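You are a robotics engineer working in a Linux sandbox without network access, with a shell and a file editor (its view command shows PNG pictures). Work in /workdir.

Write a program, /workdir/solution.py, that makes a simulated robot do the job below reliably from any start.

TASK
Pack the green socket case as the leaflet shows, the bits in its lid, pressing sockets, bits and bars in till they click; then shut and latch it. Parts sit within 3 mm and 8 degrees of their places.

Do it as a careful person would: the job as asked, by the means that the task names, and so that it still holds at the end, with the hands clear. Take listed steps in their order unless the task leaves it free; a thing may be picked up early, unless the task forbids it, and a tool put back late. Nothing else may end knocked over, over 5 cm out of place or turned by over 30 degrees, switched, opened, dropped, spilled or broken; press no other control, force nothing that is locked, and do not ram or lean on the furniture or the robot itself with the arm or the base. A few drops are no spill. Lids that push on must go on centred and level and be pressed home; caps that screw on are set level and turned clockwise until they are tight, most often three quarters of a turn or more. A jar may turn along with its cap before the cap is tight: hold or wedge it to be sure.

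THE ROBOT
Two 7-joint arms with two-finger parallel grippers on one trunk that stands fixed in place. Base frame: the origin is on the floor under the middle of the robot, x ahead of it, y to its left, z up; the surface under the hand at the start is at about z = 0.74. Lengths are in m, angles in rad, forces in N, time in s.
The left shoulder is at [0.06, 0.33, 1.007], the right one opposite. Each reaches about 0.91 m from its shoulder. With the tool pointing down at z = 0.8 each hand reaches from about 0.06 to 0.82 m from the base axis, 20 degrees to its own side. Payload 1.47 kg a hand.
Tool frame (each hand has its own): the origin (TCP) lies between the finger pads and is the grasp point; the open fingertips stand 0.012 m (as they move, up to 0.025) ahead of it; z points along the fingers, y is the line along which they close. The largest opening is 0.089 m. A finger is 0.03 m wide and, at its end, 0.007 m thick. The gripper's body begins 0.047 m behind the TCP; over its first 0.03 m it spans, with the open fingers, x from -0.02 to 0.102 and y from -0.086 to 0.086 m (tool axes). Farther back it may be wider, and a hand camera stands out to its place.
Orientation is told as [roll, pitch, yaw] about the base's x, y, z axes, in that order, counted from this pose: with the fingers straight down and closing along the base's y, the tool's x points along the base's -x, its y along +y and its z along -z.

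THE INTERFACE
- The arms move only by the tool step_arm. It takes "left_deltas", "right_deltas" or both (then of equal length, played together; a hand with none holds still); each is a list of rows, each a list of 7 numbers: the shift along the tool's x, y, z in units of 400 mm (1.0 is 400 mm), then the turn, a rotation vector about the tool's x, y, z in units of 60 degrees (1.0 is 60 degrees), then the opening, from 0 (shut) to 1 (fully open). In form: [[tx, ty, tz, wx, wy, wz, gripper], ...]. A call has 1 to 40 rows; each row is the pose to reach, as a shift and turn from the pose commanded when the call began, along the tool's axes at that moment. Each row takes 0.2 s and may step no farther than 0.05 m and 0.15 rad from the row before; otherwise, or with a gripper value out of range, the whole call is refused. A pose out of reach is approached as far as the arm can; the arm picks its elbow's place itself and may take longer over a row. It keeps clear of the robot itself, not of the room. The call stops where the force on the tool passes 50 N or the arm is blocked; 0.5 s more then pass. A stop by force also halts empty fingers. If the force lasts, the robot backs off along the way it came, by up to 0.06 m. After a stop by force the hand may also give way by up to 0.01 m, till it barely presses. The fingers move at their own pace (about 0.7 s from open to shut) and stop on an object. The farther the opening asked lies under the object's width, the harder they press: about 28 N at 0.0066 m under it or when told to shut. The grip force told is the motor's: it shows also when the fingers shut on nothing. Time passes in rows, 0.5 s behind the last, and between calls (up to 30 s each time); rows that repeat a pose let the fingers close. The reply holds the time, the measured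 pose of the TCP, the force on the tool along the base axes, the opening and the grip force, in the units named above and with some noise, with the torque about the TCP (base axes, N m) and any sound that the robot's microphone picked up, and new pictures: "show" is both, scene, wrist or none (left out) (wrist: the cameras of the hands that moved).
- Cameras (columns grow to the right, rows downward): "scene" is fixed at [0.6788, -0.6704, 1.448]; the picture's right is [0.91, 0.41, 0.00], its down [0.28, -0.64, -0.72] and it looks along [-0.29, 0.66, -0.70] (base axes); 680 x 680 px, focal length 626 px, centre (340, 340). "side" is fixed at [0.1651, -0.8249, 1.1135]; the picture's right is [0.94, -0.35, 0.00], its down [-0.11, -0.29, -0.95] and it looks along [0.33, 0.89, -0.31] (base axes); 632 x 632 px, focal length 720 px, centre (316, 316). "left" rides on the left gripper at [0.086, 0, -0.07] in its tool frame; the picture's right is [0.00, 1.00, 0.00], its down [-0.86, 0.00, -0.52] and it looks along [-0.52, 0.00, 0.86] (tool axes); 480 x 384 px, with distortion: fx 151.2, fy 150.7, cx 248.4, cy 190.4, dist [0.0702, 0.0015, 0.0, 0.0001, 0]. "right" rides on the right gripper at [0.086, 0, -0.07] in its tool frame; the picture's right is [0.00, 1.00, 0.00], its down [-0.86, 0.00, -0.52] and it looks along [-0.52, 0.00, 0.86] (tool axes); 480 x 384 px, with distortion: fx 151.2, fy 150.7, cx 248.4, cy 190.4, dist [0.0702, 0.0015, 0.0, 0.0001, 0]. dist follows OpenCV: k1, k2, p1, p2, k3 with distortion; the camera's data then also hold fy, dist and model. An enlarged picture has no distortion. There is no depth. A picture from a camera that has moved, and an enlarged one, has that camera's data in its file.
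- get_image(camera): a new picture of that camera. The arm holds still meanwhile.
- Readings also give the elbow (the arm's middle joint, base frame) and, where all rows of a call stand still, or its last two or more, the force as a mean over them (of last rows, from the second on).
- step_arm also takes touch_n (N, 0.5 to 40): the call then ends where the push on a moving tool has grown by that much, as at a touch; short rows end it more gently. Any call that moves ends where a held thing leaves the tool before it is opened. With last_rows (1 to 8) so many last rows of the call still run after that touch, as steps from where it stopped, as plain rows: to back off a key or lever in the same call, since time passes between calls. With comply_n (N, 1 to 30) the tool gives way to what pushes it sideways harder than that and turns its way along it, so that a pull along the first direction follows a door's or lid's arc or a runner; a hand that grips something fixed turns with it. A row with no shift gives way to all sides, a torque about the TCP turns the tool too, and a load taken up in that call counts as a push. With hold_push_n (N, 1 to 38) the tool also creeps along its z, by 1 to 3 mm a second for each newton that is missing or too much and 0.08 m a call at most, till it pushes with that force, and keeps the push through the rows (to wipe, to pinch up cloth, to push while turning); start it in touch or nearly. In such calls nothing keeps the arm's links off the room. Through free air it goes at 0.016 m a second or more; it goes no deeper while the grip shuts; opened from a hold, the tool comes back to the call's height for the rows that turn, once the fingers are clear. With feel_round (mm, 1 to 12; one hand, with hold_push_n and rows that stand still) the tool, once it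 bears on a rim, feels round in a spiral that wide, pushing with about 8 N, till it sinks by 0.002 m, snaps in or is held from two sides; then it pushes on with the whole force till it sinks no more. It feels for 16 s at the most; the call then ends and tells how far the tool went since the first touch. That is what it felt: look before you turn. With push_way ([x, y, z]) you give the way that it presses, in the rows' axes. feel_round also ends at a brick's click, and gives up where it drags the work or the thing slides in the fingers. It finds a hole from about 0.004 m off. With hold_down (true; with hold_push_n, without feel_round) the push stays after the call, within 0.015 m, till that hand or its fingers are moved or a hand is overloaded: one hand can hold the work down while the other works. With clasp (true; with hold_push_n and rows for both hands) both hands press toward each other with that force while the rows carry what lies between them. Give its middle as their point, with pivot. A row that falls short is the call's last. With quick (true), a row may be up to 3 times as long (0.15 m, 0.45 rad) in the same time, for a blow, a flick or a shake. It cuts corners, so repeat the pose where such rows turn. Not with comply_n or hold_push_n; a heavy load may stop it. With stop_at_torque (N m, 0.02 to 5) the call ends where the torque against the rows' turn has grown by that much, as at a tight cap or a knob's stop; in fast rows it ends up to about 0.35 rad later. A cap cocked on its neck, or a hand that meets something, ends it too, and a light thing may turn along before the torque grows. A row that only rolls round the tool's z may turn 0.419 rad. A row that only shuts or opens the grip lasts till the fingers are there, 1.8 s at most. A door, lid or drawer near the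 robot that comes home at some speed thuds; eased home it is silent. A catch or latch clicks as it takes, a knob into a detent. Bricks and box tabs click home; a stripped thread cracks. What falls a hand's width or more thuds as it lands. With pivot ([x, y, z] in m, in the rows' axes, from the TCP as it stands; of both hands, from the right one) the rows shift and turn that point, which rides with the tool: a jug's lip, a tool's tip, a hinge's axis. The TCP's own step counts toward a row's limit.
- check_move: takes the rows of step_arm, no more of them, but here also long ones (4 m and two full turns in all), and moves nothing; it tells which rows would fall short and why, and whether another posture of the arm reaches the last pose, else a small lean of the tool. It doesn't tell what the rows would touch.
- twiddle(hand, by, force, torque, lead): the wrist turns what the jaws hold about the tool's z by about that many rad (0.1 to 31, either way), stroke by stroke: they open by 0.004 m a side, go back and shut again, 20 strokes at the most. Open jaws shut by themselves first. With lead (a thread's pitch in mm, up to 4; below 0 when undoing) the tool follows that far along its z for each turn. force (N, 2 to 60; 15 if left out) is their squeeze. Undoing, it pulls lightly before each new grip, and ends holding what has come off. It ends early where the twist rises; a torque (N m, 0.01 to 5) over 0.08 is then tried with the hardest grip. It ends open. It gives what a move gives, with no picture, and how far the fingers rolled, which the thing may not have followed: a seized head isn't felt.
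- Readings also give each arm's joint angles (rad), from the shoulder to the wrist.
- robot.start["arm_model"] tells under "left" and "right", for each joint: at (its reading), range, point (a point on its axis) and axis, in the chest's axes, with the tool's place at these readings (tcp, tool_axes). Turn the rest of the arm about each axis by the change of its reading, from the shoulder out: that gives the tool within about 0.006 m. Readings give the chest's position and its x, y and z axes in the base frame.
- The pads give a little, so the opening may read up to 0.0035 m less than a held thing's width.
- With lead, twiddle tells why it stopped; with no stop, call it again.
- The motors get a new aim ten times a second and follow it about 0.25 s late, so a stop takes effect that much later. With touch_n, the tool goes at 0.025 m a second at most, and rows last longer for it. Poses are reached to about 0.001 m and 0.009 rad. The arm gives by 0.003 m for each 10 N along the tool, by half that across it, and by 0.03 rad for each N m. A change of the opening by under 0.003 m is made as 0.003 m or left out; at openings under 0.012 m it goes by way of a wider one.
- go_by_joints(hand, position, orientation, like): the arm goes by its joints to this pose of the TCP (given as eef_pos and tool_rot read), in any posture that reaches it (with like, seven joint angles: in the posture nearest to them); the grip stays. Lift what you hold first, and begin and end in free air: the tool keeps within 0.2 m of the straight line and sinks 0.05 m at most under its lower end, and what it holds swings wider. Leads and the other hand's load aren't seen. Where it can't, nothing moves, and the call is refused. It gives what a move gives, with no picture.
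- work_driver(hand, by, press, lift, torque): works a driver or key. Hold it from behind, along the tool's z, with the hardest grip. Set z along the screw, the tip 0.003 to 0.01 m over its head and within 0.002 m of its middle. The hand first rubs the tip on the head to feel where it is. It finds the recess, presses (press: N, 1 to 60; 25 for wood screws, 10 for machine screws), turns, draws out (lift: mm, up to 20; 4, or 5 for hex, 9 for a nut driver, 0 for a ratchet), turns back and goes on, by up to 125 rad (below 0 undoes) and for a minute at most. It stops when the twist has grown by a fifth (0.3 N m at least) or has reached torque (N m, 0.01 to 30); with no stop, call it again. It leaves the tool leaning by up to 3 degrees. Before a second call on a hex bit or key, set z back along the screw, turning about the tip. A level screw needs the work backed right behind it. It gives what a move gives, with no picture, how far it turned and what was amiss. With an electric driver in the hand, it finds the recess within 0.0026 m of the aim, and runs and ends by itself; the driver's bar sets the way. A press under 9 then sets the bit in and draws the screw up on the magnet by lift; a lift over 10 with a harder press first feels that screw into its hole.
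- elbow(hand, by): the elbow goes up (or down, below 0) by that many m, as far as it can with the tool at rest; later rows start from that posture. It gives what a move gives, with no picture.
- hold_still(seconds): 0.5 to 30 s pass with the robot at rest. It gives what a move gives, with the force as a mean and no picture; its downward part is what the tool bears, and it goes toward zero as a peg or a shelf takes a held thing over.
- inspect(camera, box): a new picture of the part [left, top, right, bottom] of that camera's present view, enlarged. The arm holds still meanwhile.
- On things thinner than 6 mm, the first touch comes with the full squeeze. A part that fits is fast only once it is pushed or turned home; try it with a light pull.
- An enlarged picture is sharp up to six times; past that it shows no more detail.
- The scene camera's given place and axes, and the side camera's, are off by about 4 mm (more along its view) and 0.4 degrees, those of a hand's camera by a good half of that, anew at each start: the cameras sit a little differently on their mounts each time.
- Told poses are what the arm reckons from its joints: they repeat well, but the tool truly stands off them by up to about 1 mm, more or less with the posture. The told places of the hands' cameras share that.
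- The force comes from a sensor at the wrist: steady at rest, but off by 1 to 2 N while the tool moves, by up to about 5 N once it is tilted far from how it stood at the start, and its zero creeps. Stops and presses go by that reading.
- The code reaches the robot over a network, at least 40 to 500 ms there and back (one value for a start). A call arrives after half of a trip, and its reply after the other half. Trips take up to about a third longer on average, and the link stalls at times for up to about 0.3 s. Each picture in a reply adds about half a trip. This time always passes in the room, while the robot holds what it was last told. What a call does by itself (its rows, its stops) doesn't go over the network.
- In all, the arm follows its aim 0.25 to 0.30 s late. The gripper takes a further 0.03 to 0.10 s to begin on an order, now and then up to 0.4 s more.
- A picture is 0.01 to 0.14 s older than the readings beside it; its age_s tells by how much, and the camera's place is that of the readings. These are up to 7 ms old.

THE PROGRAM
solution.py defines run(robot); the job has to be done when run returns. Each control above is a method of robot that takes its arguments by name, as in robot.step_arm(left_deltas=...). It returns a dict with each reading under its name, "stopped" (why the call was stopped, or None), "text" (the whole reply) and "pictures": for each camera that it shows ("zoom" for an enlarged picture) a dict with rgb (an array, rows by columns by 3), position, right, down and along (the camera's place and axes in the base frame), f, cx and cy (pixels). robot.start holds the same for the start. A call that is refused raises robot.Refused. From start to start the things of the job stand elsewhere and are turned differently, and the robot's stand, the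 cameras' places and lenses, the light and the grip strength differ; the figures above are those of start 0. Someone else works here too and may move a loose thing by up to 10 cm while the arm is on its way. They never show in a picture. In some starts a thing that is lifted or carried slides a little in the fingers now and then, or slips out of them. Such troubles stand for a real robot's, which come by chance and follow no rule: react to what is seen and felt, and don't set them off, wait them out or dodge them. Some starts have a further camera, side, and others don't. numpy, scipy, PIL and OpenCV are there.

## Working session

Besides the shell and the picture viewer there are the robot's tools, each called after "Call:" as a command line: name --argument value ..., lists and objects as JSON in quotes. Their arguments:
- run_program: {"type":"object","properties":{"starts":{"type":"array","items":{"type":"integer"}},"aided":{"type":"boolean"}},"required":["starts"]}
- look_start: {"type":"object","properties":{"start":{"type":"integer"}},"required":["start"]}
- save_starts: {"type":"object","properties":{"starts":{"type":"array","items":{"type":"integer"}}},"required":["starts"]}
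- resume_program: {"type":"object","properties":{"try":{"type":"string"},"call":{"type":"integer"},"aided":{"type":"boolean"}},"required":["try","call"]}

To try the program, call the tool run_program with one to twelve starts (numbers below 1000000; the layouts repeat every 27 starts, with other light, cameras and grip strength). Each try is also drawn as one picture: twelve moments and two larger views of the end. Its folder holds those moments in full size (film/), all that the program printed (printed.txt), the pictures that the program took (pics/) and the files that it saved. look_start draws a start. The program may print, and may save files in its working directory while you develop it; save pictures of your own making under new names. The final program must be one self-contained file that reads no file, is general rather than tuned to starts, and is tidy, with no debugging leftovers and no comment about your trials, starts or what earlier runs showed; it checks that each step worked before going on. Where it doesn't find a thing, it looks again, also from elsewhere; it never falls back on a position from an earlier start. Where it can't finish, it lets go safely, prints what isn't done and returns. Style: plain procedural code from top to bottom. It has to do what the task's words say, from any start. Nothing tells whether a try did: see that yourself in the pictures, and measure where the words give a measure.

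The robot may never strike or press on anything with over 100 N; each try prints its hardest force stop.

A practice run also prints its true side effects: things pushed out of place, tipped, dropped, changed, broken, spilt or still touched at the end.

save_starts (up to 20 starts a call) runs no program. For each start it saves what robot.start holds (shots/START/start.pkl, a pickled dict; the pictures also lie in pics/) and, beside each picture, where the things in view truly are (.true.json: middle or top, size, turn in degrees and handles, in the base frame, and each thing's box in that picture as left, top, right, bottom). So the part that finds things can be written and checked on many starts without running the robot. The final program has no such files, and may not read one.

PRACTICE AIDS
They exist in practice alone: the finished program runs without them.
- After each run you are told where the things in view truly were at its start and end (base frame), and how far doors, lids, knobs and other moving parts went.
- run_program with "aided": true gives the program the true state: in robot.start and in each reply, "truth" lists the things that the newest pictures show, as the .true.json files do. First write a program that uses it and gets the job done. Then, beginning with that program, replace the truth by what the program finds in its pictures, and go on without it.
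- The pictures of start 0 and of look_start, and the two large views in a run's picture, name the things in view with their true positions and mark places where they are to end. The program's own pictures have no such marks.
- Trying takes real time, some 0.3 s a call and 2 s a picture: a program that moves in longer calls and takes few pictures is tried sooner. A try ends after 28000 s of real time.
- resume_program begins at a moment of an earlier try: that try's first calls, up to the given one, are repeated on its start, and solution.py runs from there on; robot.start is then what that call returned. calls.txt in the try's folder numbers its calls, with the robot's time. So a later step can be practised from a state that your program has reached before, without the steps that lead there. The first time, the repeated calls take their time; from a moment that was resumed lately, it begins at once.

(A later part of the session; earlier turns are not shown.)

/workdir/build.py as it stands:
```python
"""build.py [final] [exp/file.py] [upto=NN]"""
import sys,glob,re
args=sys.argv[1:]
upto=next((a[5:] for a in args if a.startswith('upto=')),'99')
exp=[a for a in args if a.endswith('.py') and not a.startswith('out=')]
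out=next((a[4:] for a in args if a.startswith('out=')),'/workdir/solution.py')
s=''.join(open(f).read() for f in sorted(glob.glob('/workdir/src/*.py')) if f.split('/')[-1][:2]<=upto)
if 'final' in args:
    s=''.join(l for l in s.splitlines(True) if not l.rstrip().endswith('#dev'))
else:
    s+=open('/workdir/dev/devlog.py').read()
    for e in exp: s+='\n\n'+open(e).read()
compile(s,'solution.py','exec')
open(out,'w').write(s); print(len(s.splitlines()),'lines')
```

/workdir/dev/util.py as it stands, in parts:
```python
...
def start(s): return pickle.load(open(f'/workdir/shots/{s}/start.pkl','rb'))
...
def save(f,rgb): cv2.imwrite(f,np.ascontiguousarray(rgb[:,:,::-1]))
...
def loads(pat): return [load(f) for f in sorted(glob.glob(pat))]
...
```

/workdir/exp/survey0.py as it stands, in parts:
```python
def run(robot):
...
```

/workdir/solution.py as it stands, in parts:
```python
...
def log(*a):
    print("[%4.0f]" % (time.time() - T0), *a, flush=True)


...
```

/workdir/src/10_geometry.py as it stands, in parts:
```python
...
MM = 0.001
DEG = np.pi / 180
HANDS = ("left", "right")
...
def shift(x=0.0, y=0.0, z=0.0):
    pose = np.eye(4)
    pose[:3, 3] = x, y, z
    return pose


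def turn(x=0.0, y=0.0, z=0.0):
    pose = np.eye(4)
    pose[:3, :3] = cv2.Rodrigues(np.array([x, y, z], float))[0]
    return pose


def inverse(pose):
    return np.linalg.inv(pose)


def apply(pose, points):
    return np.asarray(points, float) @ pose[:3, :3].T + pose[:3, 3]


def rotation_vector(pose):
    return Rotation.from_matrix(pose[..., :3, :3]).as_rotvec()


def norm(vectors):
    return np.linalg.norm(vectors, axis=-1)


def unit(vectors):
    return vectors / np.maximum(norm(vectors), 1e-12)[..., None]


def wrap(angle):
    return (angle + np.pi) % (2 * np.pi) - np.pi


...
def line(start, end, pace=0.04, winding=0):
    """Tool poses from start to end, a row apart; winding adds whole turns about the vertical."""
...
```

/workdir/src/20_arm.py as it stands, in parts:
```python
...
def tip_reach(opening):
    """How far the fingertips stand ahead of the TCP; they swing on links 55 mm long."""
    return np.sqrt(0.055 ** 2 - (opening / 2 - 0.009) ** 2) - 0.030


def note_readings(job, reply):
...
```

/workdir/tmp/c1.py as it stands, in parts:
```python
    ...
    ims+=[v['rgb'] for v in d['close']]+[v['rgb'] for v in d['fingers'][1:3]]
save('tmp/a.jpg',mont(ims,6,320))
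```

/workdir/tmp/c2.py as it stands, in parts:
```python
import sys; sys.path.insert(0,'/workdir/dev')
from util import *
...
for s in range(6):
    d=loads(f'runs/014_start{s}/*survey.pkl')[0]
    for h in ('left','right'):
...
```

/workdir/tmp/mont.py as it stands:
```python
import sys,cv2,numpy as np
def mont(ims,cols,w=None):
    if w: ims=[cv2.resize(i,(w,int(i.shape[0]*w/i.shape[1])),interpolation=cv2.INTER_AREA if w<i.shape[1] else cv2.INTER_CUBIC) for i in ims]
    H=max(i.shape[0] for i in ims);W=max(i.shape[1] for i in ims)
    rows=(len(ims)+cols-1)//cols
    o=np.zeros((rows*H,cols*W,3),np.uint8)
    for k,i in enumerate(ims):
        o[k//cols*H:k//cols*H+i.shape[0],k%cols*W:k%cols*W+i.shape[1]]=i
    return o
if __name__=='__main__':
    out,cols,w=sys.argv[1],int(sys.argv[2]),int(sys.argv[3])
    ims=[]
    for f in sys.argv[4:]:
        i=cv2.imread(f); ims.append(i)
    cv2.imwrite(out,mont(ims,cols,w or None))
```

```bash
cd /workdir && cat > tmp/c3.py <<'E'
import sys; sys.path.insert(0,'/workdir/dev')
from util import *
np.set_printoptions(precision=2,suppress=True,linewidth=200)
def white(rgb):
    im=rgb.astype(np.float32)+1; r,g,b=im.transpose(2,0,1)
    blueness=np.log(b/r); ok=(blueness>0.25)&(abs(np.log(g/r)-0.72*blueness-0.03)<0.07)&(g>50)
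    return np.median(im[ok]/g[ok,None],0),ok.mean()
for s in range(0,27):
    st=start(s); o=[]
    for h in ('left','right'):
        im=st['pictures'][h]['rgb'].astype(np.float32)+1; r,g,b=im.transpose(2,0,1)
        blueness=np.log(b/r); ok=(blueness>0.15)&(abs(np.log(g/r)-0.72*blueness-0.03)<0.07)&(g>50)
        near=cv2.blur(ok.astype(np.float32),(15,15))>0.5
        w=near&(blueness<np.percentile(blueness[near],12)); m=np.median(im[w],0); o+=[m/m[1]]
    print(s,*o,end=' | ' if s%3<2 else '\n')
E
timeout 200 python3 tmp/c3.py
cat > tmp/c4.py <<'E'
import sys; sys.path.insert(0,'/workdir/dev')
from util import *
W=np.array([1.03,1,.905],np.float32); B=np.array([.52,.735,.87])
d=B-1; d/=np.linalg.norm(d); u=np.ones(3)-d*d.sum(); u/=u.sum(); v=np.cross(d,u); v/=np.linalg.norm(v); print(u,v)
ims=[]
for s,k,i in ((1,'close',2),(1,'close',0),(1,'views',3),(2,'views',20),(4,'views',10),(5,'close',5)):
    x=loads(f'runs/014_start{s}/*survey.pkl')[0][k][i]['rgb']
    im=cv2.GaussianBlur(x.astype(np.float32)/W,(0,0),1)
    a=im@u; c=im@v; g=im.mean(2)
    ims+=[x,np.repeat(np.clip(a/np.median(a)*128,0,255).astype(np.uint8)[...,None],3,2),np.repeat(np.clip(128+c/(g+10)*1000,0,255).astype(np.uint8)[...,None],3,2)]
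save('tmp/a.jpg',mont(ims,6,320))
E
timeout 200 python3 tmp/c4.py
```

```text
0 [1.01 1.   0.93] [1.04 1.   0.95] | 1 [1.03 1.   0.92] [1.01 1.   0.92] | 2 [0.99 1.   0.93] [0.73 1.   1.06]
3 [0.85 1.   1.06] [1.02 1.   0.91] | 4 [1.   1.   0.89] [0.99 1.   0.91] | [-0.54814121  0.45814389  1.08999733] [-0.31222742  0.80947848 -0.49725107]Traceback (most recent call last):
  File "/workdir/tmp/c3.py", line 14, in <module>
    w=near&(blueness<np.percentile(blueness[near],12)); m=np.median(im[w],0); o+=[m/m[1]]
                     ~~~~~~~~~~~~~^^^^^^^^^^^^^^^^^^^
    return _quantile_unchecked(
        a, q, axis, out, overwrite_input, method, keepdims, weights)
    return _ureduce(a,
                    func=_quantile_ureduce_func,
    ...<5 lines>...
                    overwrite_input=overwrite_input,
                    method=method)
    r = func(a, **kwargs)
    result = _quantile(arr,
                       quantiles=q,
    ...<2 lines>...
                       out=out,
                       weights=wgt)
    slices_having_nans = np.isnan(arr[-1, ...])
                                  ~~~^^^^^^^^^
IndexError: index -1 is out of bounds for axis 0 with size 0
```

View /workdir/tmp/a.jpg

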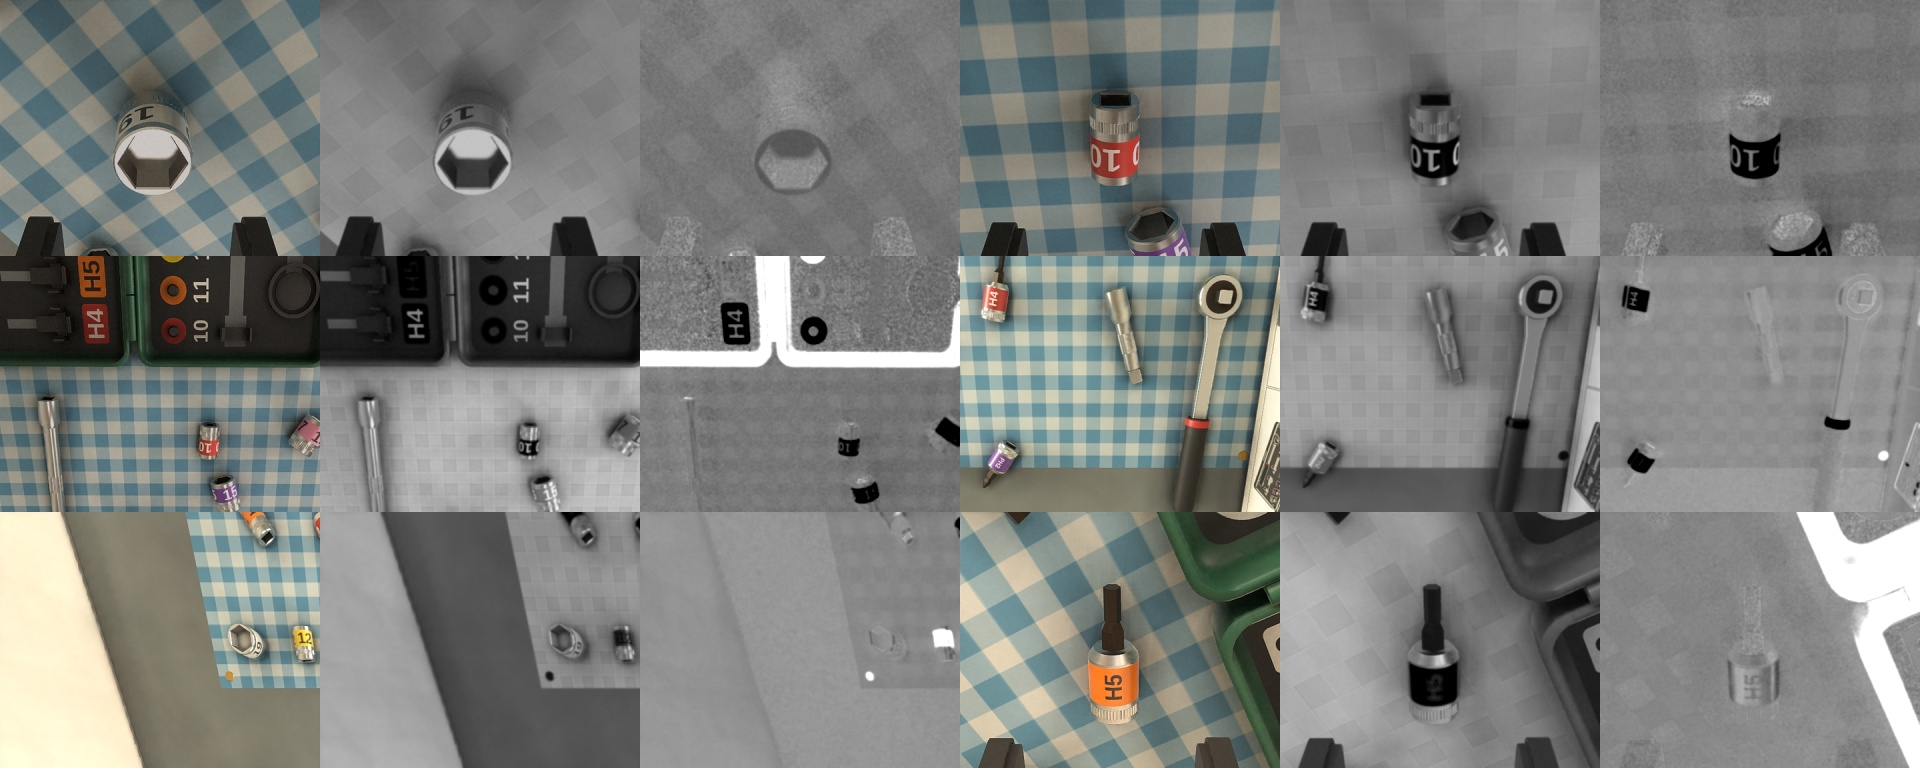

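```bash
cd /workdir && cat > tmp/c5.py <<'E'
import sys; sys.path.insert(0,'/workdir/dev')
from util import *
W=np.array([1.03,1,.905],np.float32)
H=np.zeros((100,360))
for s in range(6):
    d=loads(f'runs/014_start{s}/*survey.pkl')[0]
    for v in d['views']+d['close']:
        im=cv2.GaussianBlur(v['rgb'].astype(np.float32)/W,(0,0),1); hsv=cv2.cvtColor(im,cv2.COLOR_RGB2HSV)
        ok=hsv[...,2]>45
        H+=np.histogram2d(hsv[ok][:,1],(hsv[ok][:,0]+60)%360,[100,360],[[0,1],[0,360]])[0]
o=np.log1p(H); o=(255*np.clip((o-2)/7,0,1)).astype(np.uint8); o=cv2.applyColorMap(cv2.resize(o,None,fx=4,fy=5,interpolation=0),cv2.COLORMAP_INFERNO)[...,::-1].copy()
for h in range(0,360,20): cv2.putText(o,str((h-60)%360),(h*4,495),0,.4,(0,255,0),1); cv2.line(o,(h*4,470),(h*4,485),(0,255,0))
for s in range(0,100,10): cv2.putText(o,str(s),(0,s*5),0,.4,(0,255,0),1); cv2.line(o,(0,s*5),(1440,s*5),(0,70,0))
save('tmp/a.jpg',o)
print(list(d['truth'].values())[3], list(d['truth']))
E
timeout 200 python3 tmp/c5.py
```

```text
{'name': 'eleven millimetre socket', 'centre': [0.502, 0.332, 0.749], 'size': [0.018, 0.018, 0.03], 'yaw': -160.0, 'tilt': 90, 'foot_top_z': [0.74, 0.758]} ['green socket case', 'large ratchet', 'ten millimetre socket', 'eleven millimetre socket', 'twelve millimetre socket', 'thirteen millimetre socket', 'fourteen millimetre socket', 'fifteen millimetre socket', 'seventeen millimetre socket', 'nineteen millimetre socket', 'red bit socket', 'orange bit socket', 'yellow bit socket', 'green bit socket', 'blue bit socket', 'purple bit socket']
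```

View /workdir/tmp/a.jpg

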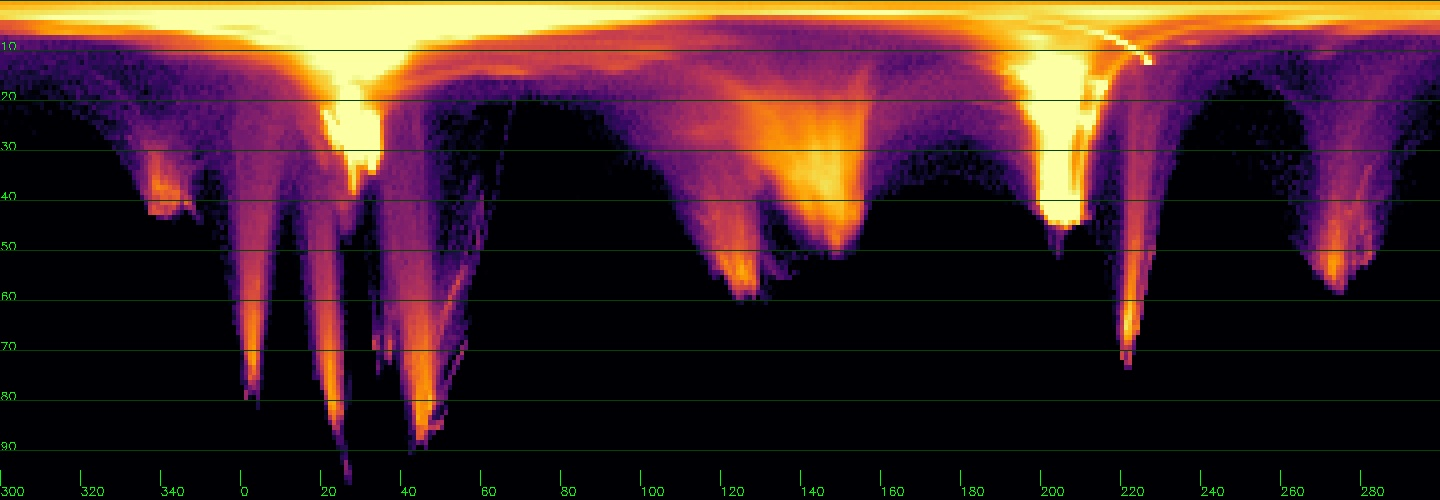

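```bash
cd /workdir && cat > tmp/c3.py <<'E'
import sys; sys.path.insert(0,'/workdir/dev')
from util import *
W=np.array([1.03,1,.905],np.float32); o=[]
for s in range(0,27):
    st=start(s)
    for h in ('left','right'):
        hsv=cv2.cvtColor(st['pictures'][h]['rgb'].astype(np.float32)/W,cv2.COLOR_RGB2HSV); k=(abs(hsv[...,0]-200)<25)&(hsv[...,1]>.15)&(hsv[...,2]>60)
        if k.sum()>200: o.append([np.median(hsv[k][:,0]),np.percentile(hsv[k][:,1],90)])
o=np.array(o); print(len(o),o.min(0),o.max(0),o.std(0))
E
timeout 200 python3 tmp/c3.py
cat > src/30_pictures.py <<'E'


# ---------------------------------------------------------------- pictures

WHITE = np.array([1.03, 1.0, 0.905], np.float32)
# Two mixes of red, green and blue in which the checks of the tablecloth cancel out.
UNCHECKED = np.array([[-0.548, 0.458, 1.090], [-0.624, 1.619, -0.995]], np.float32)
# Middle of the hue and its half width in degrees, and the least saturation.
HUES = {"red": (3, 8, 0.42), "orange": (21, 8, 0.50), "yellow": (50, 11, 0.42), "green": (122, 12, 0.38),
        "blue": (226, 10, 0.38), "purple": (275, 16, 0.30), "pink": (339, 12, 0.22),
        "shell": (146, 18, 0.20), "cloth": (204, 12, 0.12), "floor": (28, 12, 0.16)}
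LAYERS = ["edge", *HUES, "white", "dark", "busy"]
EDGE_BINS = 8


def camera_pose(picture):
    pose = shift(*picture["position"])
    pose[:3, :3] = np.stack([picture["right"], picture["down"], picture["along"]], 1)
    return pose


def ring(centre, radius, count=12):
    angles = np.arange(count) * 2 * np.pi / count
    return np.asarray(centre) + radius * np.stack([np.cos(angles), np.sin(angles), 0 * angles], 1)


def photograph(job, hand, points):
    """An enlarged picture of the points, taken by the hand's camera."""
    arm = job[hand]
    lens = arm["lens"]
    seen = apply(inverse(arm["pose"] @ arm["mount"]), points)
    flat = np.clip(seen[:, :2] / np.maximum(seen[:, 2:], 0.02), -2, 2)
    square = (flat ** 2).sum(1, keepdims=True)
    flat *= 1 + lens["dist"][0] * square + lens["dist"][1] * square ** 2
    pixels = flat * [lens["f"], lens["fy"]] + [lens["cx"], lens["cy"]]
    size = np.array(lens["rgb"].shape[1::-1])
    half = size / 2 * np.clip((np.ptp(pixels, axis=0) / size).max(), 1 / 6, 0.8)
    middle = np.clip((pixels.min(0) + pixels.max(0)) / 2, half, size - half)
    box = [int(round(side)) for side in (*(middle - half), *(middle + half))]
    picture = job["robot"].inspect(camera=hand, box=box)["pictures"]["zoom"]
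    return {"rgb": np.asarray(picture["rgb"]), "f": picture["f"], "centre": np.array([picture["cx"], picture["cy"]]),
            "camera": shift(*arm["pose"][:3, :3] @ arm["mount_error"]) @ camera_pose(picture),
            "tool": arm["pose"], "width": arm["width"], "layers": {}}


def project(view, points):
    """Pixel places and depths of the points."""
    seen = (points - view["camera"][:3, 3]) @ view["camera"][:3, :3]
    depth = np.maximum(seen[..., 2], 0.01)
    return seen[..., :2] * (view["f"] / depth)[..., None] + (view["centre"] - 0.5), depth


def ramp(value, low, high):
    return np.clip((value - low) / (high - low), 0, 1)


def develop(view):
    """Colours, and edges other than those of the cloth's pattern."""
    soft = cv2.GaussianBlur(view["rgb"] / WHITE, (0, 0), 1.0)
    mixes = soft @ UNCHECKED.T
    level = cv2.GaussianBlur(soft.max(2), (0, 0), 3) + 25
    slopes = np.stack([cv2.Sobel(mixes, -1, 1, 0), cv2.Sobel(mixes, -1, 0, 1)], -1)
    strength = norm(slopes)
    slope = np.where(strength[..., :1] > strength[..., 1:], slopes[:, :, 0], slopes[:, :, 1]) / level[..., None]
    across, down = (np.ascontiguousarray(1000 * part, np.int16) for part in np.moveaxis(slope, 2, 0))
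    view["layers"].update(hsv=cv2.cvtColor(soft, cv2.COLOR_RGB2HSV), plain=mixes[..., 0], slope=slope,
                          lines=cv2.Canny(across, down, 170, 300, L2gradient=True) > 0)


def layer(view, name):
    """For "edge", the distance to the nearest edge of each direction; else how well each pixel fits the name."""
    layers = view["layers"]
    if not layers:
        develop(view)
    if name not in layers:
        hue, saturation, value = np.moveaxis(layers["hsv"], 2, 0)
        if name == "edge":
            direction = np.arctan2(layers["slope"][..., 0], -layers["slope"][..., 1])
            near = [np.abs(wrap(2 * direction - 2 * np.pi * i / EDGE_BINS)) < 48 * DEG for i in range(EDGE_BINS)]
            layers[name] = np.stack([cv2.distanceTransform(np.uint8(~(layers["lines"] & chosen)), cv2.DIST_L2, 5)
                                     for chosen in near])
        elif name == "white":
            layers[name] = ramp(saturation, 0.3, 0.2) * (1 - layer(view, "dark"))
        elif name == "dark":
            brightest = cv2.blur(cv2.dilate(value, np.ones((61, 61), np.uint8)), (61, 61))
            layers[name] = ramp(value / brightest, 0.55, 0.35)
        elif name == "busy":
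            layers[name] = ramp(cv2.GaussianBlur(np.float32(layers["lines"]), (0, 0), 4), 0.0, 0.08)
        else:
            middle, half, least = HUES[name]
            off = np.abs((hue - middle + 180) % 360 - 180)
            layers[name] = ramp(off, half + 2, half - 2) * ramp(saturation, least - 0.06, least + 0.06)
            layers[name] *= ramp(value, 20, 35)
    return layers[name]


def clear_pixels(view, solids):
    """The pixels that none of the solids, given by their corners, cover."""
    clear = np.zeros(view["rgb"].shape[:2], np.uint8)
    clear[3:-3, 3:-3] = 1
    for corners in solids:
        hull = cv2.convexHull(np.int32(np.clip(project(view, corners)[0], -9000, 9000)))
        cv2.fillConvexPoly(clear, hull, 0)
    return clear > 0
E
cat > src/35_fit.py <<'E'


# ---------------------------------------------------------------- fitting models to pictures
# A model is a table of marks. Each has a place, the direction of its edge, the direction from which it can be
# seen, a radius by which it lies out on a round body's outline, the layer that it is to match, and a weight.

def marks(points, weight, match="edge", along=(1, 0, 0), facing=(0, 0, 0), radius=0.0):
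    table = np.zeros((len(points), 12))
    table[:, :3], table[:, 3:6], table[:, 6:9] = np.asarray(points) * MM, unit(np.asarray(along, float)), facing
    table[:, 9:] = radius * MM, LAYERS.index(match), weight / len(points)
    return table


def stroke(start, end, weight, count=6):
    return marks(np.linspace(start, end, 2 * count + 1)[1::2], weight, along=np.subtract(end, start))


def circle(centre, radius, weight, count=16):
    spokes = ring(0, 1, count)
    return marks(centre + radius * spokes, weight, along=np.cross(spokes, (0, 0, 1)))


def frame(x0, x1, y0, y1, z, weight, count=3):
    corners = [(x0, y0, z), (x1, y0, z), (x1, y1, z), (x0, y1, z)]
    return np.vstack([stroke(corners[i - 1], corners[i], weight / 4, count) for i in range(4)])


def patch(xs, ys, z, weight, match):
    return marks(list(itertools.product(xs, ys, [z])), weight, match)


def flanks(x0, x1, radius, weight, match="edge", count=8):
    """Both outlines of a cylinder that lies along x."""
    axis = np.linspace((x0, 0, 0), (x1, 0, 0), count)
    return np.vstack([marks(axis, weight / 2, match, radius=side * radius) for side in (1, -1)])


def hoop(x, radius, weight, match="edge", face=0, count=20):
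    """A circle round x: on the cylinder's side, or on the end face that looks toward face * x."""
    spokes = np.roll(ring(0, 1, count), 1, axis=1)
    return marks((x, 0, 0) + radius * spokes, weight, match, np.cross(spokes, (1, 0, 0)),
                 (face, 0, 0) if face else spokes)


def pixel_index(view, pixels):
    rows, columns = view["rgb"].shape[:2]
    whole = (pixels + 0.5).astype(int)
    return np.clip(whole[..., 1], 0, rows - 1) * columns + np.clip(whole[..., 0], 0, columns - 1)


def aspect(view, clear, model, poses):
    """For each pose: where the marks lie on the body, which of them show, and the bin of their edge's direction."""
    rotations, places = poses[:, :3, :3], poses[:, None, :3, 3]
    to_eye = (view["camera"][:3, 3] - places) @ rotations - model[:, :3]
    sideways = np.cross(model[:, 3:6], to_eye)
    points = model[:, :3] + sideways * (model[:, 9] / np.sqrt(np.maximum(norm(sideways) ** 2 - model[:, 9] ** 2,
                                                                         1e-6)))[..., None]
    pixels = project(view, points @ rotations.transpose(0, 2, 1) + places)[0]
    ahead = project(view, (points + MM * model[:, 3:6]) @ rotations.transpose(0, 2, 1) + places)[0] - pixels
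    bins = np.round(np.arctan2(ahead[..., 1], ahead[..., 0]) / np.pi * EDGE_BINS).astype(int) % EDGE_BINS
    turned_to_eye = (unit(to_eye) * model[:, 6:9]).sum(-1) >= 0.2 * norm(model[:, 6:9])
    return points, turned_to_eye & clear.ravel()[pixel_index(view, pixels)], bins


def agreement(views, clears, model, poses, tolerance):
    """How well the poses, in groups that lie near their first, match the views: about 0 to 1."""
    total, possible = 0.0, 0.03 * np.abs(model[:, 11]).sum()
    for view, clear in zip(views, clears):
        points, shown, bins = aspect(view, clear, model, poses[:, 0])
        pixels, depth = project(view, points[:, None] @ poses[..., :3, :3].swapaxes(2, 3) + poses[..., None, :3, 3])
        index = pixel_index(view, pixels)
        weights = (shown * model[:, 11])[:, None]
        possible = possible + np.maximum(weights, 0).sum(-1)
        for number in np.unique(model[:, 10]).astype(int):
            chosen = model[:, 10] == number
            values = layer(view, LAYERS[number]).ravel()
            if number == 0:
                distance = values[index[..., chosen] + clear.size * bins[:, None, chosen]]
                match = 1 / (1 + (distance / (0.7 + tolerance * view["f"] / depth[:, :1, chosen])) ** 2)
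            else:
                match = values[index[..., chosen]]
            total = total + (match * weights[..., chosen]).sum(-1)
    return total / possible


def fit(views, model, guesses, spread, axes=np.eye(4), hidden=(), rounds=12):
    """The pose near one of the guesses that matches the views best, and its agreement.

    spread tells how far it may lie from a guess: three shifts in mm and three turns in degrees along the axes.
    hidden lists solids that stand before the thing."""
    random = np.random.default_rng(0)
    clears = [clear_pixels(view, hidden) for view in views]
    guesses = np.reshape(guesses, (-1, 4, 4))
    scale = np.array(spread) * np.repeat([MM, DEG], 3)
    offsets = np.zeros((len(guesses), 6))
    reach = max(scale[:3].max(), MM)
    for step in np.geomspace(1, 0.12 * MM / reach, rounds):
        tries = random.normal(size=(len(guesses), 48 if len(guesses) > 4 else 160, 6)) * step * (scale > 0)
        tries *= random.uniform(size=(*tries.shape[:2], 1)) * 1.2 + 0.2
        tries[:, 0] = 0
        tries += offsets[:, None]
        changes = (tries * scale).reshape(-1, 2, 3) @ axes[:3, :3].T
        poses = np.repeat(guesses, tries.shape[1], axis=0)
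        poses[:, :3, 3] += changes[:, 0]
        poses[:, :3, :3] = Rotation.from_rotvec(changes[:, 1]).as_matrix() @ poses[:, :3, :3]
        poses = poses.reshape(len(guesses), -1, 4, 4)
        scores = agreement(views, clears, model, poses, 0.25 * MM + 0.4 * step * reach) - 0.002 * norm(tries) ** 2
        best = scores.argmax(1)
        kept = np.argsort(-scores.max(1))[:max(2, int(0.6 * len(guesses)))]
        guesses, offsets = guesses[kept], tries[kept, best[kept]]
    return poses[kept[0], best[kept[0]]], scores.max()
E
cat > src/40_things.py <<'E'


# ---------------------------------------------------------------- the things of the job, in mm
# A part's x runs along it: toward a socket's hexagon, a bit's or bar's tip, the ratchet's handle.
# The case's origin is on the table under the middle of its tray, with x toward the hinge.

SOCKETS = [(10, "red", 17), (11, "orange", 18), (12, "yellow", 18.5), (13, "green", 19),
           (14, "blue", 20.5), (15, "purple", 22), (17, "pink", 24), (19, "white", 26)]
BITS = ["red", "orange", "yellow", "green", "blue", "purple", "white"]
PEGS = [110.1, 79.85, 49.3, 18.4, -12.55, -43.9, -75.4, -107.2]
BIT_CLIPS = [105, 70, 35, 0, -35, -70, -105]


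def band(x0, x1, radius, colour):
    rims = [hoop(x0, radius, 2), hoop(x1, radius, 2)]
    if colour == "white":
        return np.vstack([*rims, hoop((x0 + x1) / 2, radius, 1, colour)])
    inside = [hoop(x, radius, 1.5, colour, count=12) for x in (x0 + 1, (x0 + x1) / 2, x1 - 1)]
    beside = [hoop(x, radius, -1.5, colour, count=12) for x in (x0 - 1.2, x1 + 1.2)]
    return np.vstack([*rims, *inside, *beside, flanks(x0, x1, radius + 1.2, -2, colour, 4)])


def socket_model(size, colour, radius):
    return np.vstack([flanks(-14, 14, radius, 3), band(-3, 10.7, radius, colour),
                      hoop(-14.3, radius, 1), hoop(14.3, radius, 1),
                      hoop(-15, radius - 0.6, 1, face=-1), hoop(15, radius - 0.6, 1.5, face=1),
                      hoop(-15, 3, 0.5, "dark", -1, 6), hoop(15, 0.53 * size, 0.7, face=1)])


def bit_model(colour):
    return np.vstack([flanks(-24, 0, 8.6, 3), band(-16, -1, 8.6, colour), hoop(-24.3, 8.5, 1.5),
                      hoop(-25, 7.9, 0.5, face=-1), hoop(-25, 3, 0.3, "dark", -1, 6),
                      flanks(7, 13, 3.6, 0.7, count=3), flanks(15, 22, 2.7, 0.7, count=3),
                      flanks(8, 23, 1, 1.5, "dark", 5), flanks(12, 23, 7, -0.7, "dark", 3)])


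def bar_model(length):
    end = length / 2
    return np.vstack([flanks(1 - end, 23 - end, 8.5, 2), flanks(29 - end, end - 12, 5.6, 3, count=16),
                      flanks(end - 9, end - 1, 5, 0.7, count=3), hoop(0.7 - end, 8.5, 1.5),
                      hoop(24 - end, 8.5, 0.7), hoop(-end, 7.9, 0.5, face=-1), hoop(-end, 3, 0.3, "dark", -1, 6),
                      hoop(end - 11, 5.5, 0.7), stroke((end, -3, 4), (end, 3, 4), 0.4, 3)])


def ratchet_model():
    return np.vstack([circle((-85.5, 0, 3), 16, 2), circle((-85.5, 0, 3.5), 10, 2),
                      *[stroke((-62, y, 1), (8, y, 1), 1, 10) for y in (-7.4, 7.4)],
                      flanks(22, 95, 11, 2, count=10), flanks(22, 95, 6, 1, "dark"),
                      hoop(14, 11, 2, "red"), hoop(11, 11, 1), hoop(17, 11, 1)])


def case_model():
    rows = [patch(np.linspace(-55, 215, 10), (-133, 133), 27, 1, "shell"),
            patch((-72, 72, 84, 228), np.linspace(-110, 110, 6), 27, 1, "shell")]
    for y, colour in zip(BIT_CLIPS, BITS):
        rows += [frame(99.7, 119.7, y - 15, y + 15, 5, 1.5), frame(157, 181, y - 3.7, y + 3.7, 5, 0.7, 2),
                 patch((101.5, 118), (y - 10, y + 10), 5, 0.7, colour)]
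    for y, (_, colour, width) in zip(PEGS, SOCKETS):
        rows += [circle((47, y, 5), width / 2 + 1.6, 1.5), marks(ring((47, y, 5), width / 2 - 0.5, 6), 0.7, colour)]
    return np.vstack(rows)


def finger_model(opening):
    tip, rows = tip_reach(opening) / MM, []
    for side in (1, -1):
        pad, plate, back = side * (opening / MM / 2 + np.array([0, 2, 6]))
        rows += [stroke((-15, pad, tip - 30), (-15, pad, tip - 6), 1, 10),
                 stroke((-10, pad, tip - 1), (10, pad, tip - 1), 1, 10),
                 stroke((16, back, tip - 16), (16, back, tip - 5), 1, 10),
                 stroke((15, plate, tip - 1.4), (15, back, tip - 1.4), 0.7)]
    return np.vstack(rows)


def box_corners(low, high):
    return np.array(list(itertools.product(*zip(low, high)))) * MM


def finger_solids(view):
    """The fingers that stand in a view, by their corners."""
    tip, half = tip_reach(view["width"]) / MM, view["width"] / MM / 2
    boxes = [box_corners((-17, half - 1, tip - 45), (17, half + 7.5, tip + 1)),
             box_corners((-9, half, tip - 60), (9, half + 15, tip - 6))]
    return [apply(view["tool"], corners * (1, side, 1)) for corners in boxes for side in (1, -1)]
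E
cat > dev/vis.py <<'E'
import sys,subprocess; sys.path.insert(0,'/workdir/dev')
from util import *
subprocess.run([sys.executable,'/workdir/build.py','out=/workdir/tmp/sol.py'],stdout=subprocess.DEVNULL,check=True)
from sol import *
import sol
np.set_printoptions(precision=2,suppress=True,linewidth=200)
NUM=dict(ten=0,eleven=1,twelve=2,thirteen=3,fourteen=4,fifteen=5,seventeen=6,nineteen=7)
def survey_data(s,run='014'):
    d=loads(f'/workdir/runs/{run}_start{s}/*survey.pkl')[0]
    for k in ('views','fingers','close'):
        for v in d[k]: v['layers']={}
    return d
def true_pose(t):
    n=t['name']
    if 'case' in n: return shift(*t['centre'][:2],.74)@turn(z=(t['yaw']+90)*DEG)@shift(.0015,-.0005)
    if 'bit' in n: return shift(*t['centre'])@turn(z=(t['yaw']-90)*DEG)
    if 'milli' in n and t['tilt']<45: return shift(*t['centre'])@turn(y=-np.pi/2)
    return shift(*t['centre'])@turn(z=t['yaw']*DEG)
def true_model(n):
    if 'case' in n: return case_model()
    if 'bit' in n: return bit_model(n.split()[0])
    if 'ratchet' in n: return ratchet_model()
    if 'bar' in n: return bar_model(150 if 'long' in n else 75)
    a,c,w=SOCKETS[NUM[n.split()[0]]]; return socket_model(a,c,w/2)
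def overlay(v,items,size=480,pad=15,lines=False,text='',hidden=(),crop=True):
    """items: (model, pose)"""
    P=[];M=[]
    for m,T in items:
        p,sh,b=aspect(v,clear_pixels(v,hidden),m,T[None]); P.append(project(v,apply(T,p[0]))[0][sh[0]]); M.append(m[sh[0]])
    P=np.vstack(P+[np.zeros((0,2))]); M=np.vstack(M+[np.zeros((0,12))])
    if len(P) and crop: c=(P.min(0)+P.max(0))/2; h=max(np.ptp(P[:,0])/2,np.ptp(P[:,1])/2*1.25)+pad
    else: c=np.array([240,192]); h=240
    k=size/2/h; A=np.array([[k,0,size/2-k*c[0]],[0,k,size*.4-k*c[1]]])
    im=(255*(v['rgb']/255.)**.75).astype(np.uint8)
    if lines: im[layer(v,'lines')]=(255,0,255)
    o=cv2.warpAffine(im,A,(size,int(size*.8)),flags=cv2.INTER_LINEAR)
    for p,m in zip(P@A[:,:2].T+A[:,2],M):
        if m[10]==0: cv2.circle(o,tuple(np.int32(p*16)),20,(0,255,0),-1,cv2.LINE_AA,4)
    cv2.putText(o,text,(3,14),0,.45,(0,0,0),3); cv2.putText(o,text,(3,14),0,.45,(255,255,0),1); return o
E
cat > tmp/f1.py <<'E'
import sys; sys.path.insert(0,'/workdir/dev')
from vis import *
ims=[]
for s in range(6):
    d=survey_data(s)
    for h in HANDS:
        o=[]
        for i,v in enumerate([v for v in d['fingers'] if v['hand']==h]):
            m=finger_model(v['width']); t=time.time(); T,sc=fit([v],m,[v['tool']]*4,(2,2,2,0,0,0),v['tool'])
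            o.append('%s w%.0f %.2f'%(-(inverse(v['tool'])@T)[:3,3]*1000,v['width']*1000,sc))
            if s in(0,) and i in (0,3): ims.append(overlay(v,[(m,T)],900,text=o[-1]))
        print(s,h[0],*o)
print(time.time()-t)
save('tmp/a.jpg',mont(ims,2,900))
E
timeout 300 python3 tmp/f1.py
```

```text
54 [199.156        0.30408862] [212.19095      0.44438893] [3.102211  0.0248438]
0 l [-2.46  1.15  1.81] w60 0.82 [-2.71  1.19  2.06] w60 0.74 [-2.26  1.63  2.93] w40 0.76 [-2.49  1.56  2.65] w40 0.77 [-2.74  1.97  2.6 ] w40 0.76
0 r [-0.07  0.68 -0.74] w60 0.84 [-0.55  0.31 -1.52] w60 0.78 [-0.61  0.45 -0.29] w40 0.78 [-1.26 -0.04  0.06] w40 0.76 [-0.81  0.64 -0.52] w40 0.76
1 l [-1.87  1.82 -0.7 ] w60 0.77 [-1.13  1.52 -0.36] w60 0.77 [-1.3   1.41 -0.28] w40 0.75 [-0.69  2.17 -1.11] w40 0.74 [-1.36  1.36 -0.6 ] w40 0.75
1 r [ 1.08  1.44 -0.76] w60 0.75 [ 1.91  1.51 -0.79] w60 0.77 [ 2.32  1.65 -1.  ] w40 0.76 [ 1.94  1.79 -0.17] w40 0.75 [ 1.17  1.21 -1.25] w40 0.75
2 l [ 0.09 -1.3   0.33] w60 0.77 [-0.16 -1.21 -0.24] w60 0.77 [-0.7  -1.93  0.66] w40 0.75 [-1.47 -1.39  0.93] w40 0.77 [ 0.02 -1.63  0.85] w40 0.74
2 r [-2.17 -0.   -0.57] w60 0.77 [-1.49 -0.22 -0.78] w60 0.77 [-1.86  0.47 -0.11] w40 0.75 [-1.73  0.13 -0.2 ] w40 0.75 [-2.07  0.2   0.12] w40 0.74
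3 l [-2.84 -0.15 -0.89] w60 0.79 [-2.3  -0.34 -0.33] w60 0.79 [-3.37 -0.15 -0.58] w40 0.75 [-3.24 -0.03 -0.08] w40 0.78 [-3.46  0.24  0.13] w40 0.75
3 r [ 0.68  0.86 -5.9 ] w60 0.65 [ 0.25  1.05 -5.41] w60 0.76 [ 0.06  0.81 -4.64] w40 0.75 [ 0.1   0.36 -4.73] w40 0.73 [-0.24  0.98 -4.25] w40 0.74
4 l [-0.37 -0.71 -0.36] w60 0.78 [ 0.09 -0.6  -0.37] w60 0.75 [-0.57 -0.37  0.67] w40 0.74 [ 0.09 -0.91 -0.29] w40 0.73 [-0.14 -0.9   0.09] w40 0.74
4 r [-1.14  1.12  4.69] w60 0.78 [-0.97  1.73  4.8 ] w60 0.77 [-1.22  0.95  5.82] w40 0.70 [-1.07  1.31  5.45] w40 0.72 [-0.43  1.32  5.38] w40 0.69
5 l [0.37 1.56 0.89] w60 0.76 [0.2  1.52 1.29] w60 0.73 [0.32 1.67 1.72] w40 0.75 [0.85 1.62 0.78] w40 0.74 [0.58 1.54 1.24] w40 0.76
5 r [-1.31  2.91 -0.48] w60 0.81 [-1.94  2.71 -0.66] w60 0.77 [-1.43  2.62 -0.01] w40 0.73 [-2.3   2.75  0.52] w40 0.72 [-2.01  2.98 -0.35] w40 0.74
0.06553983688354492
```

View /workdir/tmp/a.jpg

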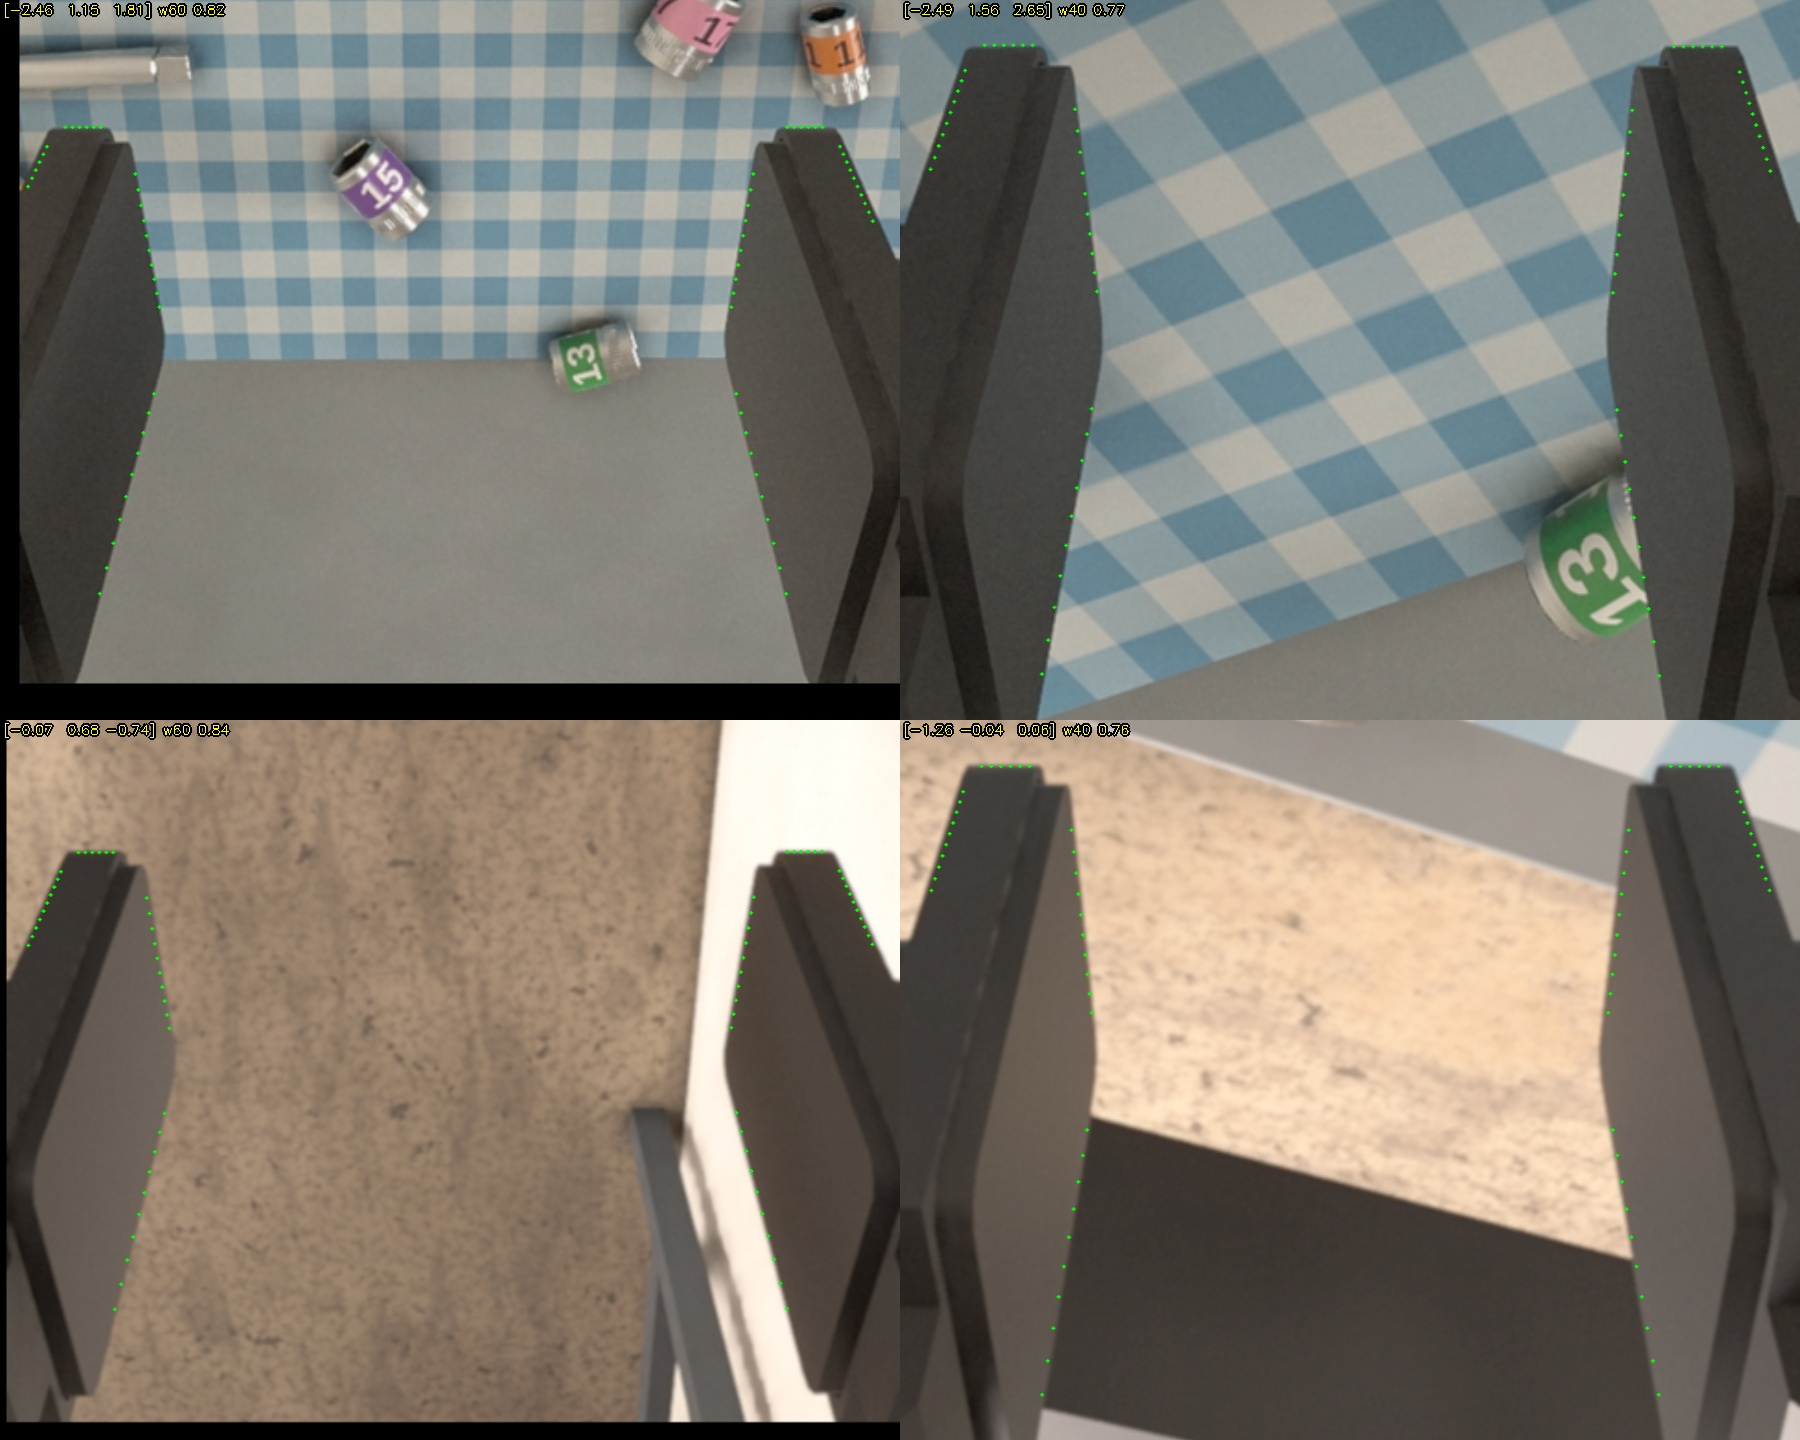

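```bash
cd /workdir && cat > tmp/f2.py <<'E'
import sys; sys.path.insert(0,'/workdir/dev')
from vis import *
for s in (0,2):
    d=survey_data(s); st=start(s)
    for h in HANDS:
        job={'left':{},'right':{}}; note_readings(job,st); M0=inverse(job[h]['pose'])@camera_pose(st['pictures'][h]); print(s,h,M0[:3,3]*1000,st[h+'_eef_pos'],st[h+'_tool_rot'],list(st['pictures'][h]['position']),list(st['pictures'][h]['right']))
        for v in [v for v in d['fingers'] if v['hand']==h]:
            M=inverse(v['tool'])@v['camera']; tool=v['camera']@inverse(M0)
            T,sc=fit([v],finger_model(round(v['width'],2)),[tool]*4,(2,2,2,0,0,0),tool)
            print('   ',M[:3,3]*1000,rotation_vector(M@inverse(M0))*1000,v['width'],v['f'],v['centre'],-(inverse(tool)@T)[:3,3]*1000)
E
timeout 300 python3 tmp/f2.py
```

```text
0 left [ 85.7   -0.13 -71.3 ] [0.4245, 0.1849, 1.0038] [0.0, 0.0, 0.002] [np.float64(0.3388), np.float64(0.1846), np.float64(1.0751)] [np.float64(-0.0003), np.float64(1.0), np.float64(-0.0006)]
    [ 86.19   0.12 -71.27] [-0.19  4.09 -1.22] 0.06 643.0 [237.4   6.1] [-1.41  1.6   2.  ]
    [ 86.68  -0.08 -70.99] [-0.85 -0.45 -1.64] 0.06 643.0 [237.4   6.1] [-1.64  1.52  2.22]
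    [ 85.39  -0.3  -71.6 ] [ 1.51  4.1  -2.61] 0.0399 811.7 [236.9 -43.9] [-1.91  1.65  2.43]
    [ 85.95  -0.1  -71.2 ] [ 2.09  1.04 -2.  ] 0.0399 811.7 [236.9 -43.9] [-1.92  1.66  2.47]
    [ 86.    -0.61 -71.3 ] [-0.44  3.04 -0.05] 0.0399 811.7 [236.9 -43.9] [-2.14  1.57  2.75]
0 right [ 85.2   -0.46 -69.6 ] [0.4416, -0.1397, 1.0004] [0.002, 0.0, 0.0] [np.float64(0.3564), np.float64(-0.1403), np.float64(1.07)] [np.float64(0.0007), np.float64(1.0), np.float64(-0.0003)]
    [ 85.25  -0.77 -69.56] [-2.98 -0.79  0.24] 0.06 632.3 [237.4   3.3] [-0.1   0.62 -0.78]
    [ 85.3   -0.65 -69.86] [-4.02  0.57 -1.34] 0.06 632.3 [237.4   3.3] [-0.15  0.62 -1.91]
    [ 85.45  -0.59 -69.56] [-4.07 -1.06 -0.13] 0.0399 802.4 [234.2 -48.9] [-0.31  0.73 -0.68]
    [ 85.68  -0.12 -69.76] [-2.42  1.62 -0.74] 0.0399 802.4 [234.2 -48.9] [-0.01  0.64 -0.84]
    [ 85.62  -0.56 -69.6 ] [-1.67 -0.45  0.05] 0.0399 802.4 [234.2 -48.9] [-0.45  0.63 -0.5 ]
2 left [ 85.8  -0.1 -71.1] [0.4341, 0.5027, 1.0868] [0.0, 0.0, 0.0] [np.float64(0.3483), np.float64(0.5026), np.float64(1.1579)] [np.float64(0.0003), np.float64(1.0), np.float64(0.0005)]
    [ 85.33  -0.33 -71.78] [ 4.85  2.63 -2.43] 0.0602 637.6 [239.4   7.7] [-0.52 -1.59  0.09]
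    [ 85.8   -0.33 -71.15] [ 2.81  0.22 -0.56] 0.0602 637.6 [239.4   7.7] [-0.12 -1.63 -0.39]
    [ 85.47  -0.04 -71.13] [ 1.34  0.84 -3.33] 0.04 811.7 [242.1 -43.9] [-0.95 -1.58  0.84]
    [ 85.96   0.01 -71.47] [1.77 4.11 1.86] 0.04 811.7 [242.1 -43.9] [-0.62 -1.66  0.38]
    [ 84.89  -0.07 -71.57] [ 1.56  2.07 -0.66] 0.04 811.7 [242.1 -43.9] [-0.67 -1.68  0.48]
2 right [ 85.32  -0.5  -69.84] [0.4621, 0.0253, 1.0116] [0.0, -0.004, 0.0] [np.float64(0.3765), np.float64(0.0248), np.float64(1.0811)] [np.float64(-0.0003), np.float64(1.0), np.float64(0.0002)]
    [ 86.09  -0.55 -69.85] [-4.32  0.   -0.23] 0.0602 632.3 [237.4   3.3] [-1.64  0.2  -0.35]
    [ 84.86  -0.06 -69.47] [-1.94  3.23  0.35] 0.0602 632.3 [237.4   3.3] [-1.62  0.36 -0.34]
    [ 85.5   -1.01 -70.07] [-1.99  2.1  -2.72] 0.04 793.9 [236.8 -46.3] [-1.4   0.35 -0.4 ]
    [ 85.28  -0.41 -70.07] [-0.4   3.35 -0.68] 0.04 793.9 [236.8 -46.3] [-1.53  0.28 -0.24]
    [ 85.72  -0.22 -70.1 ] [-1.54  0.53  2.36] 0.04 793.9 [236.8 -46.3] [-1.87  0.32  0.22]
```

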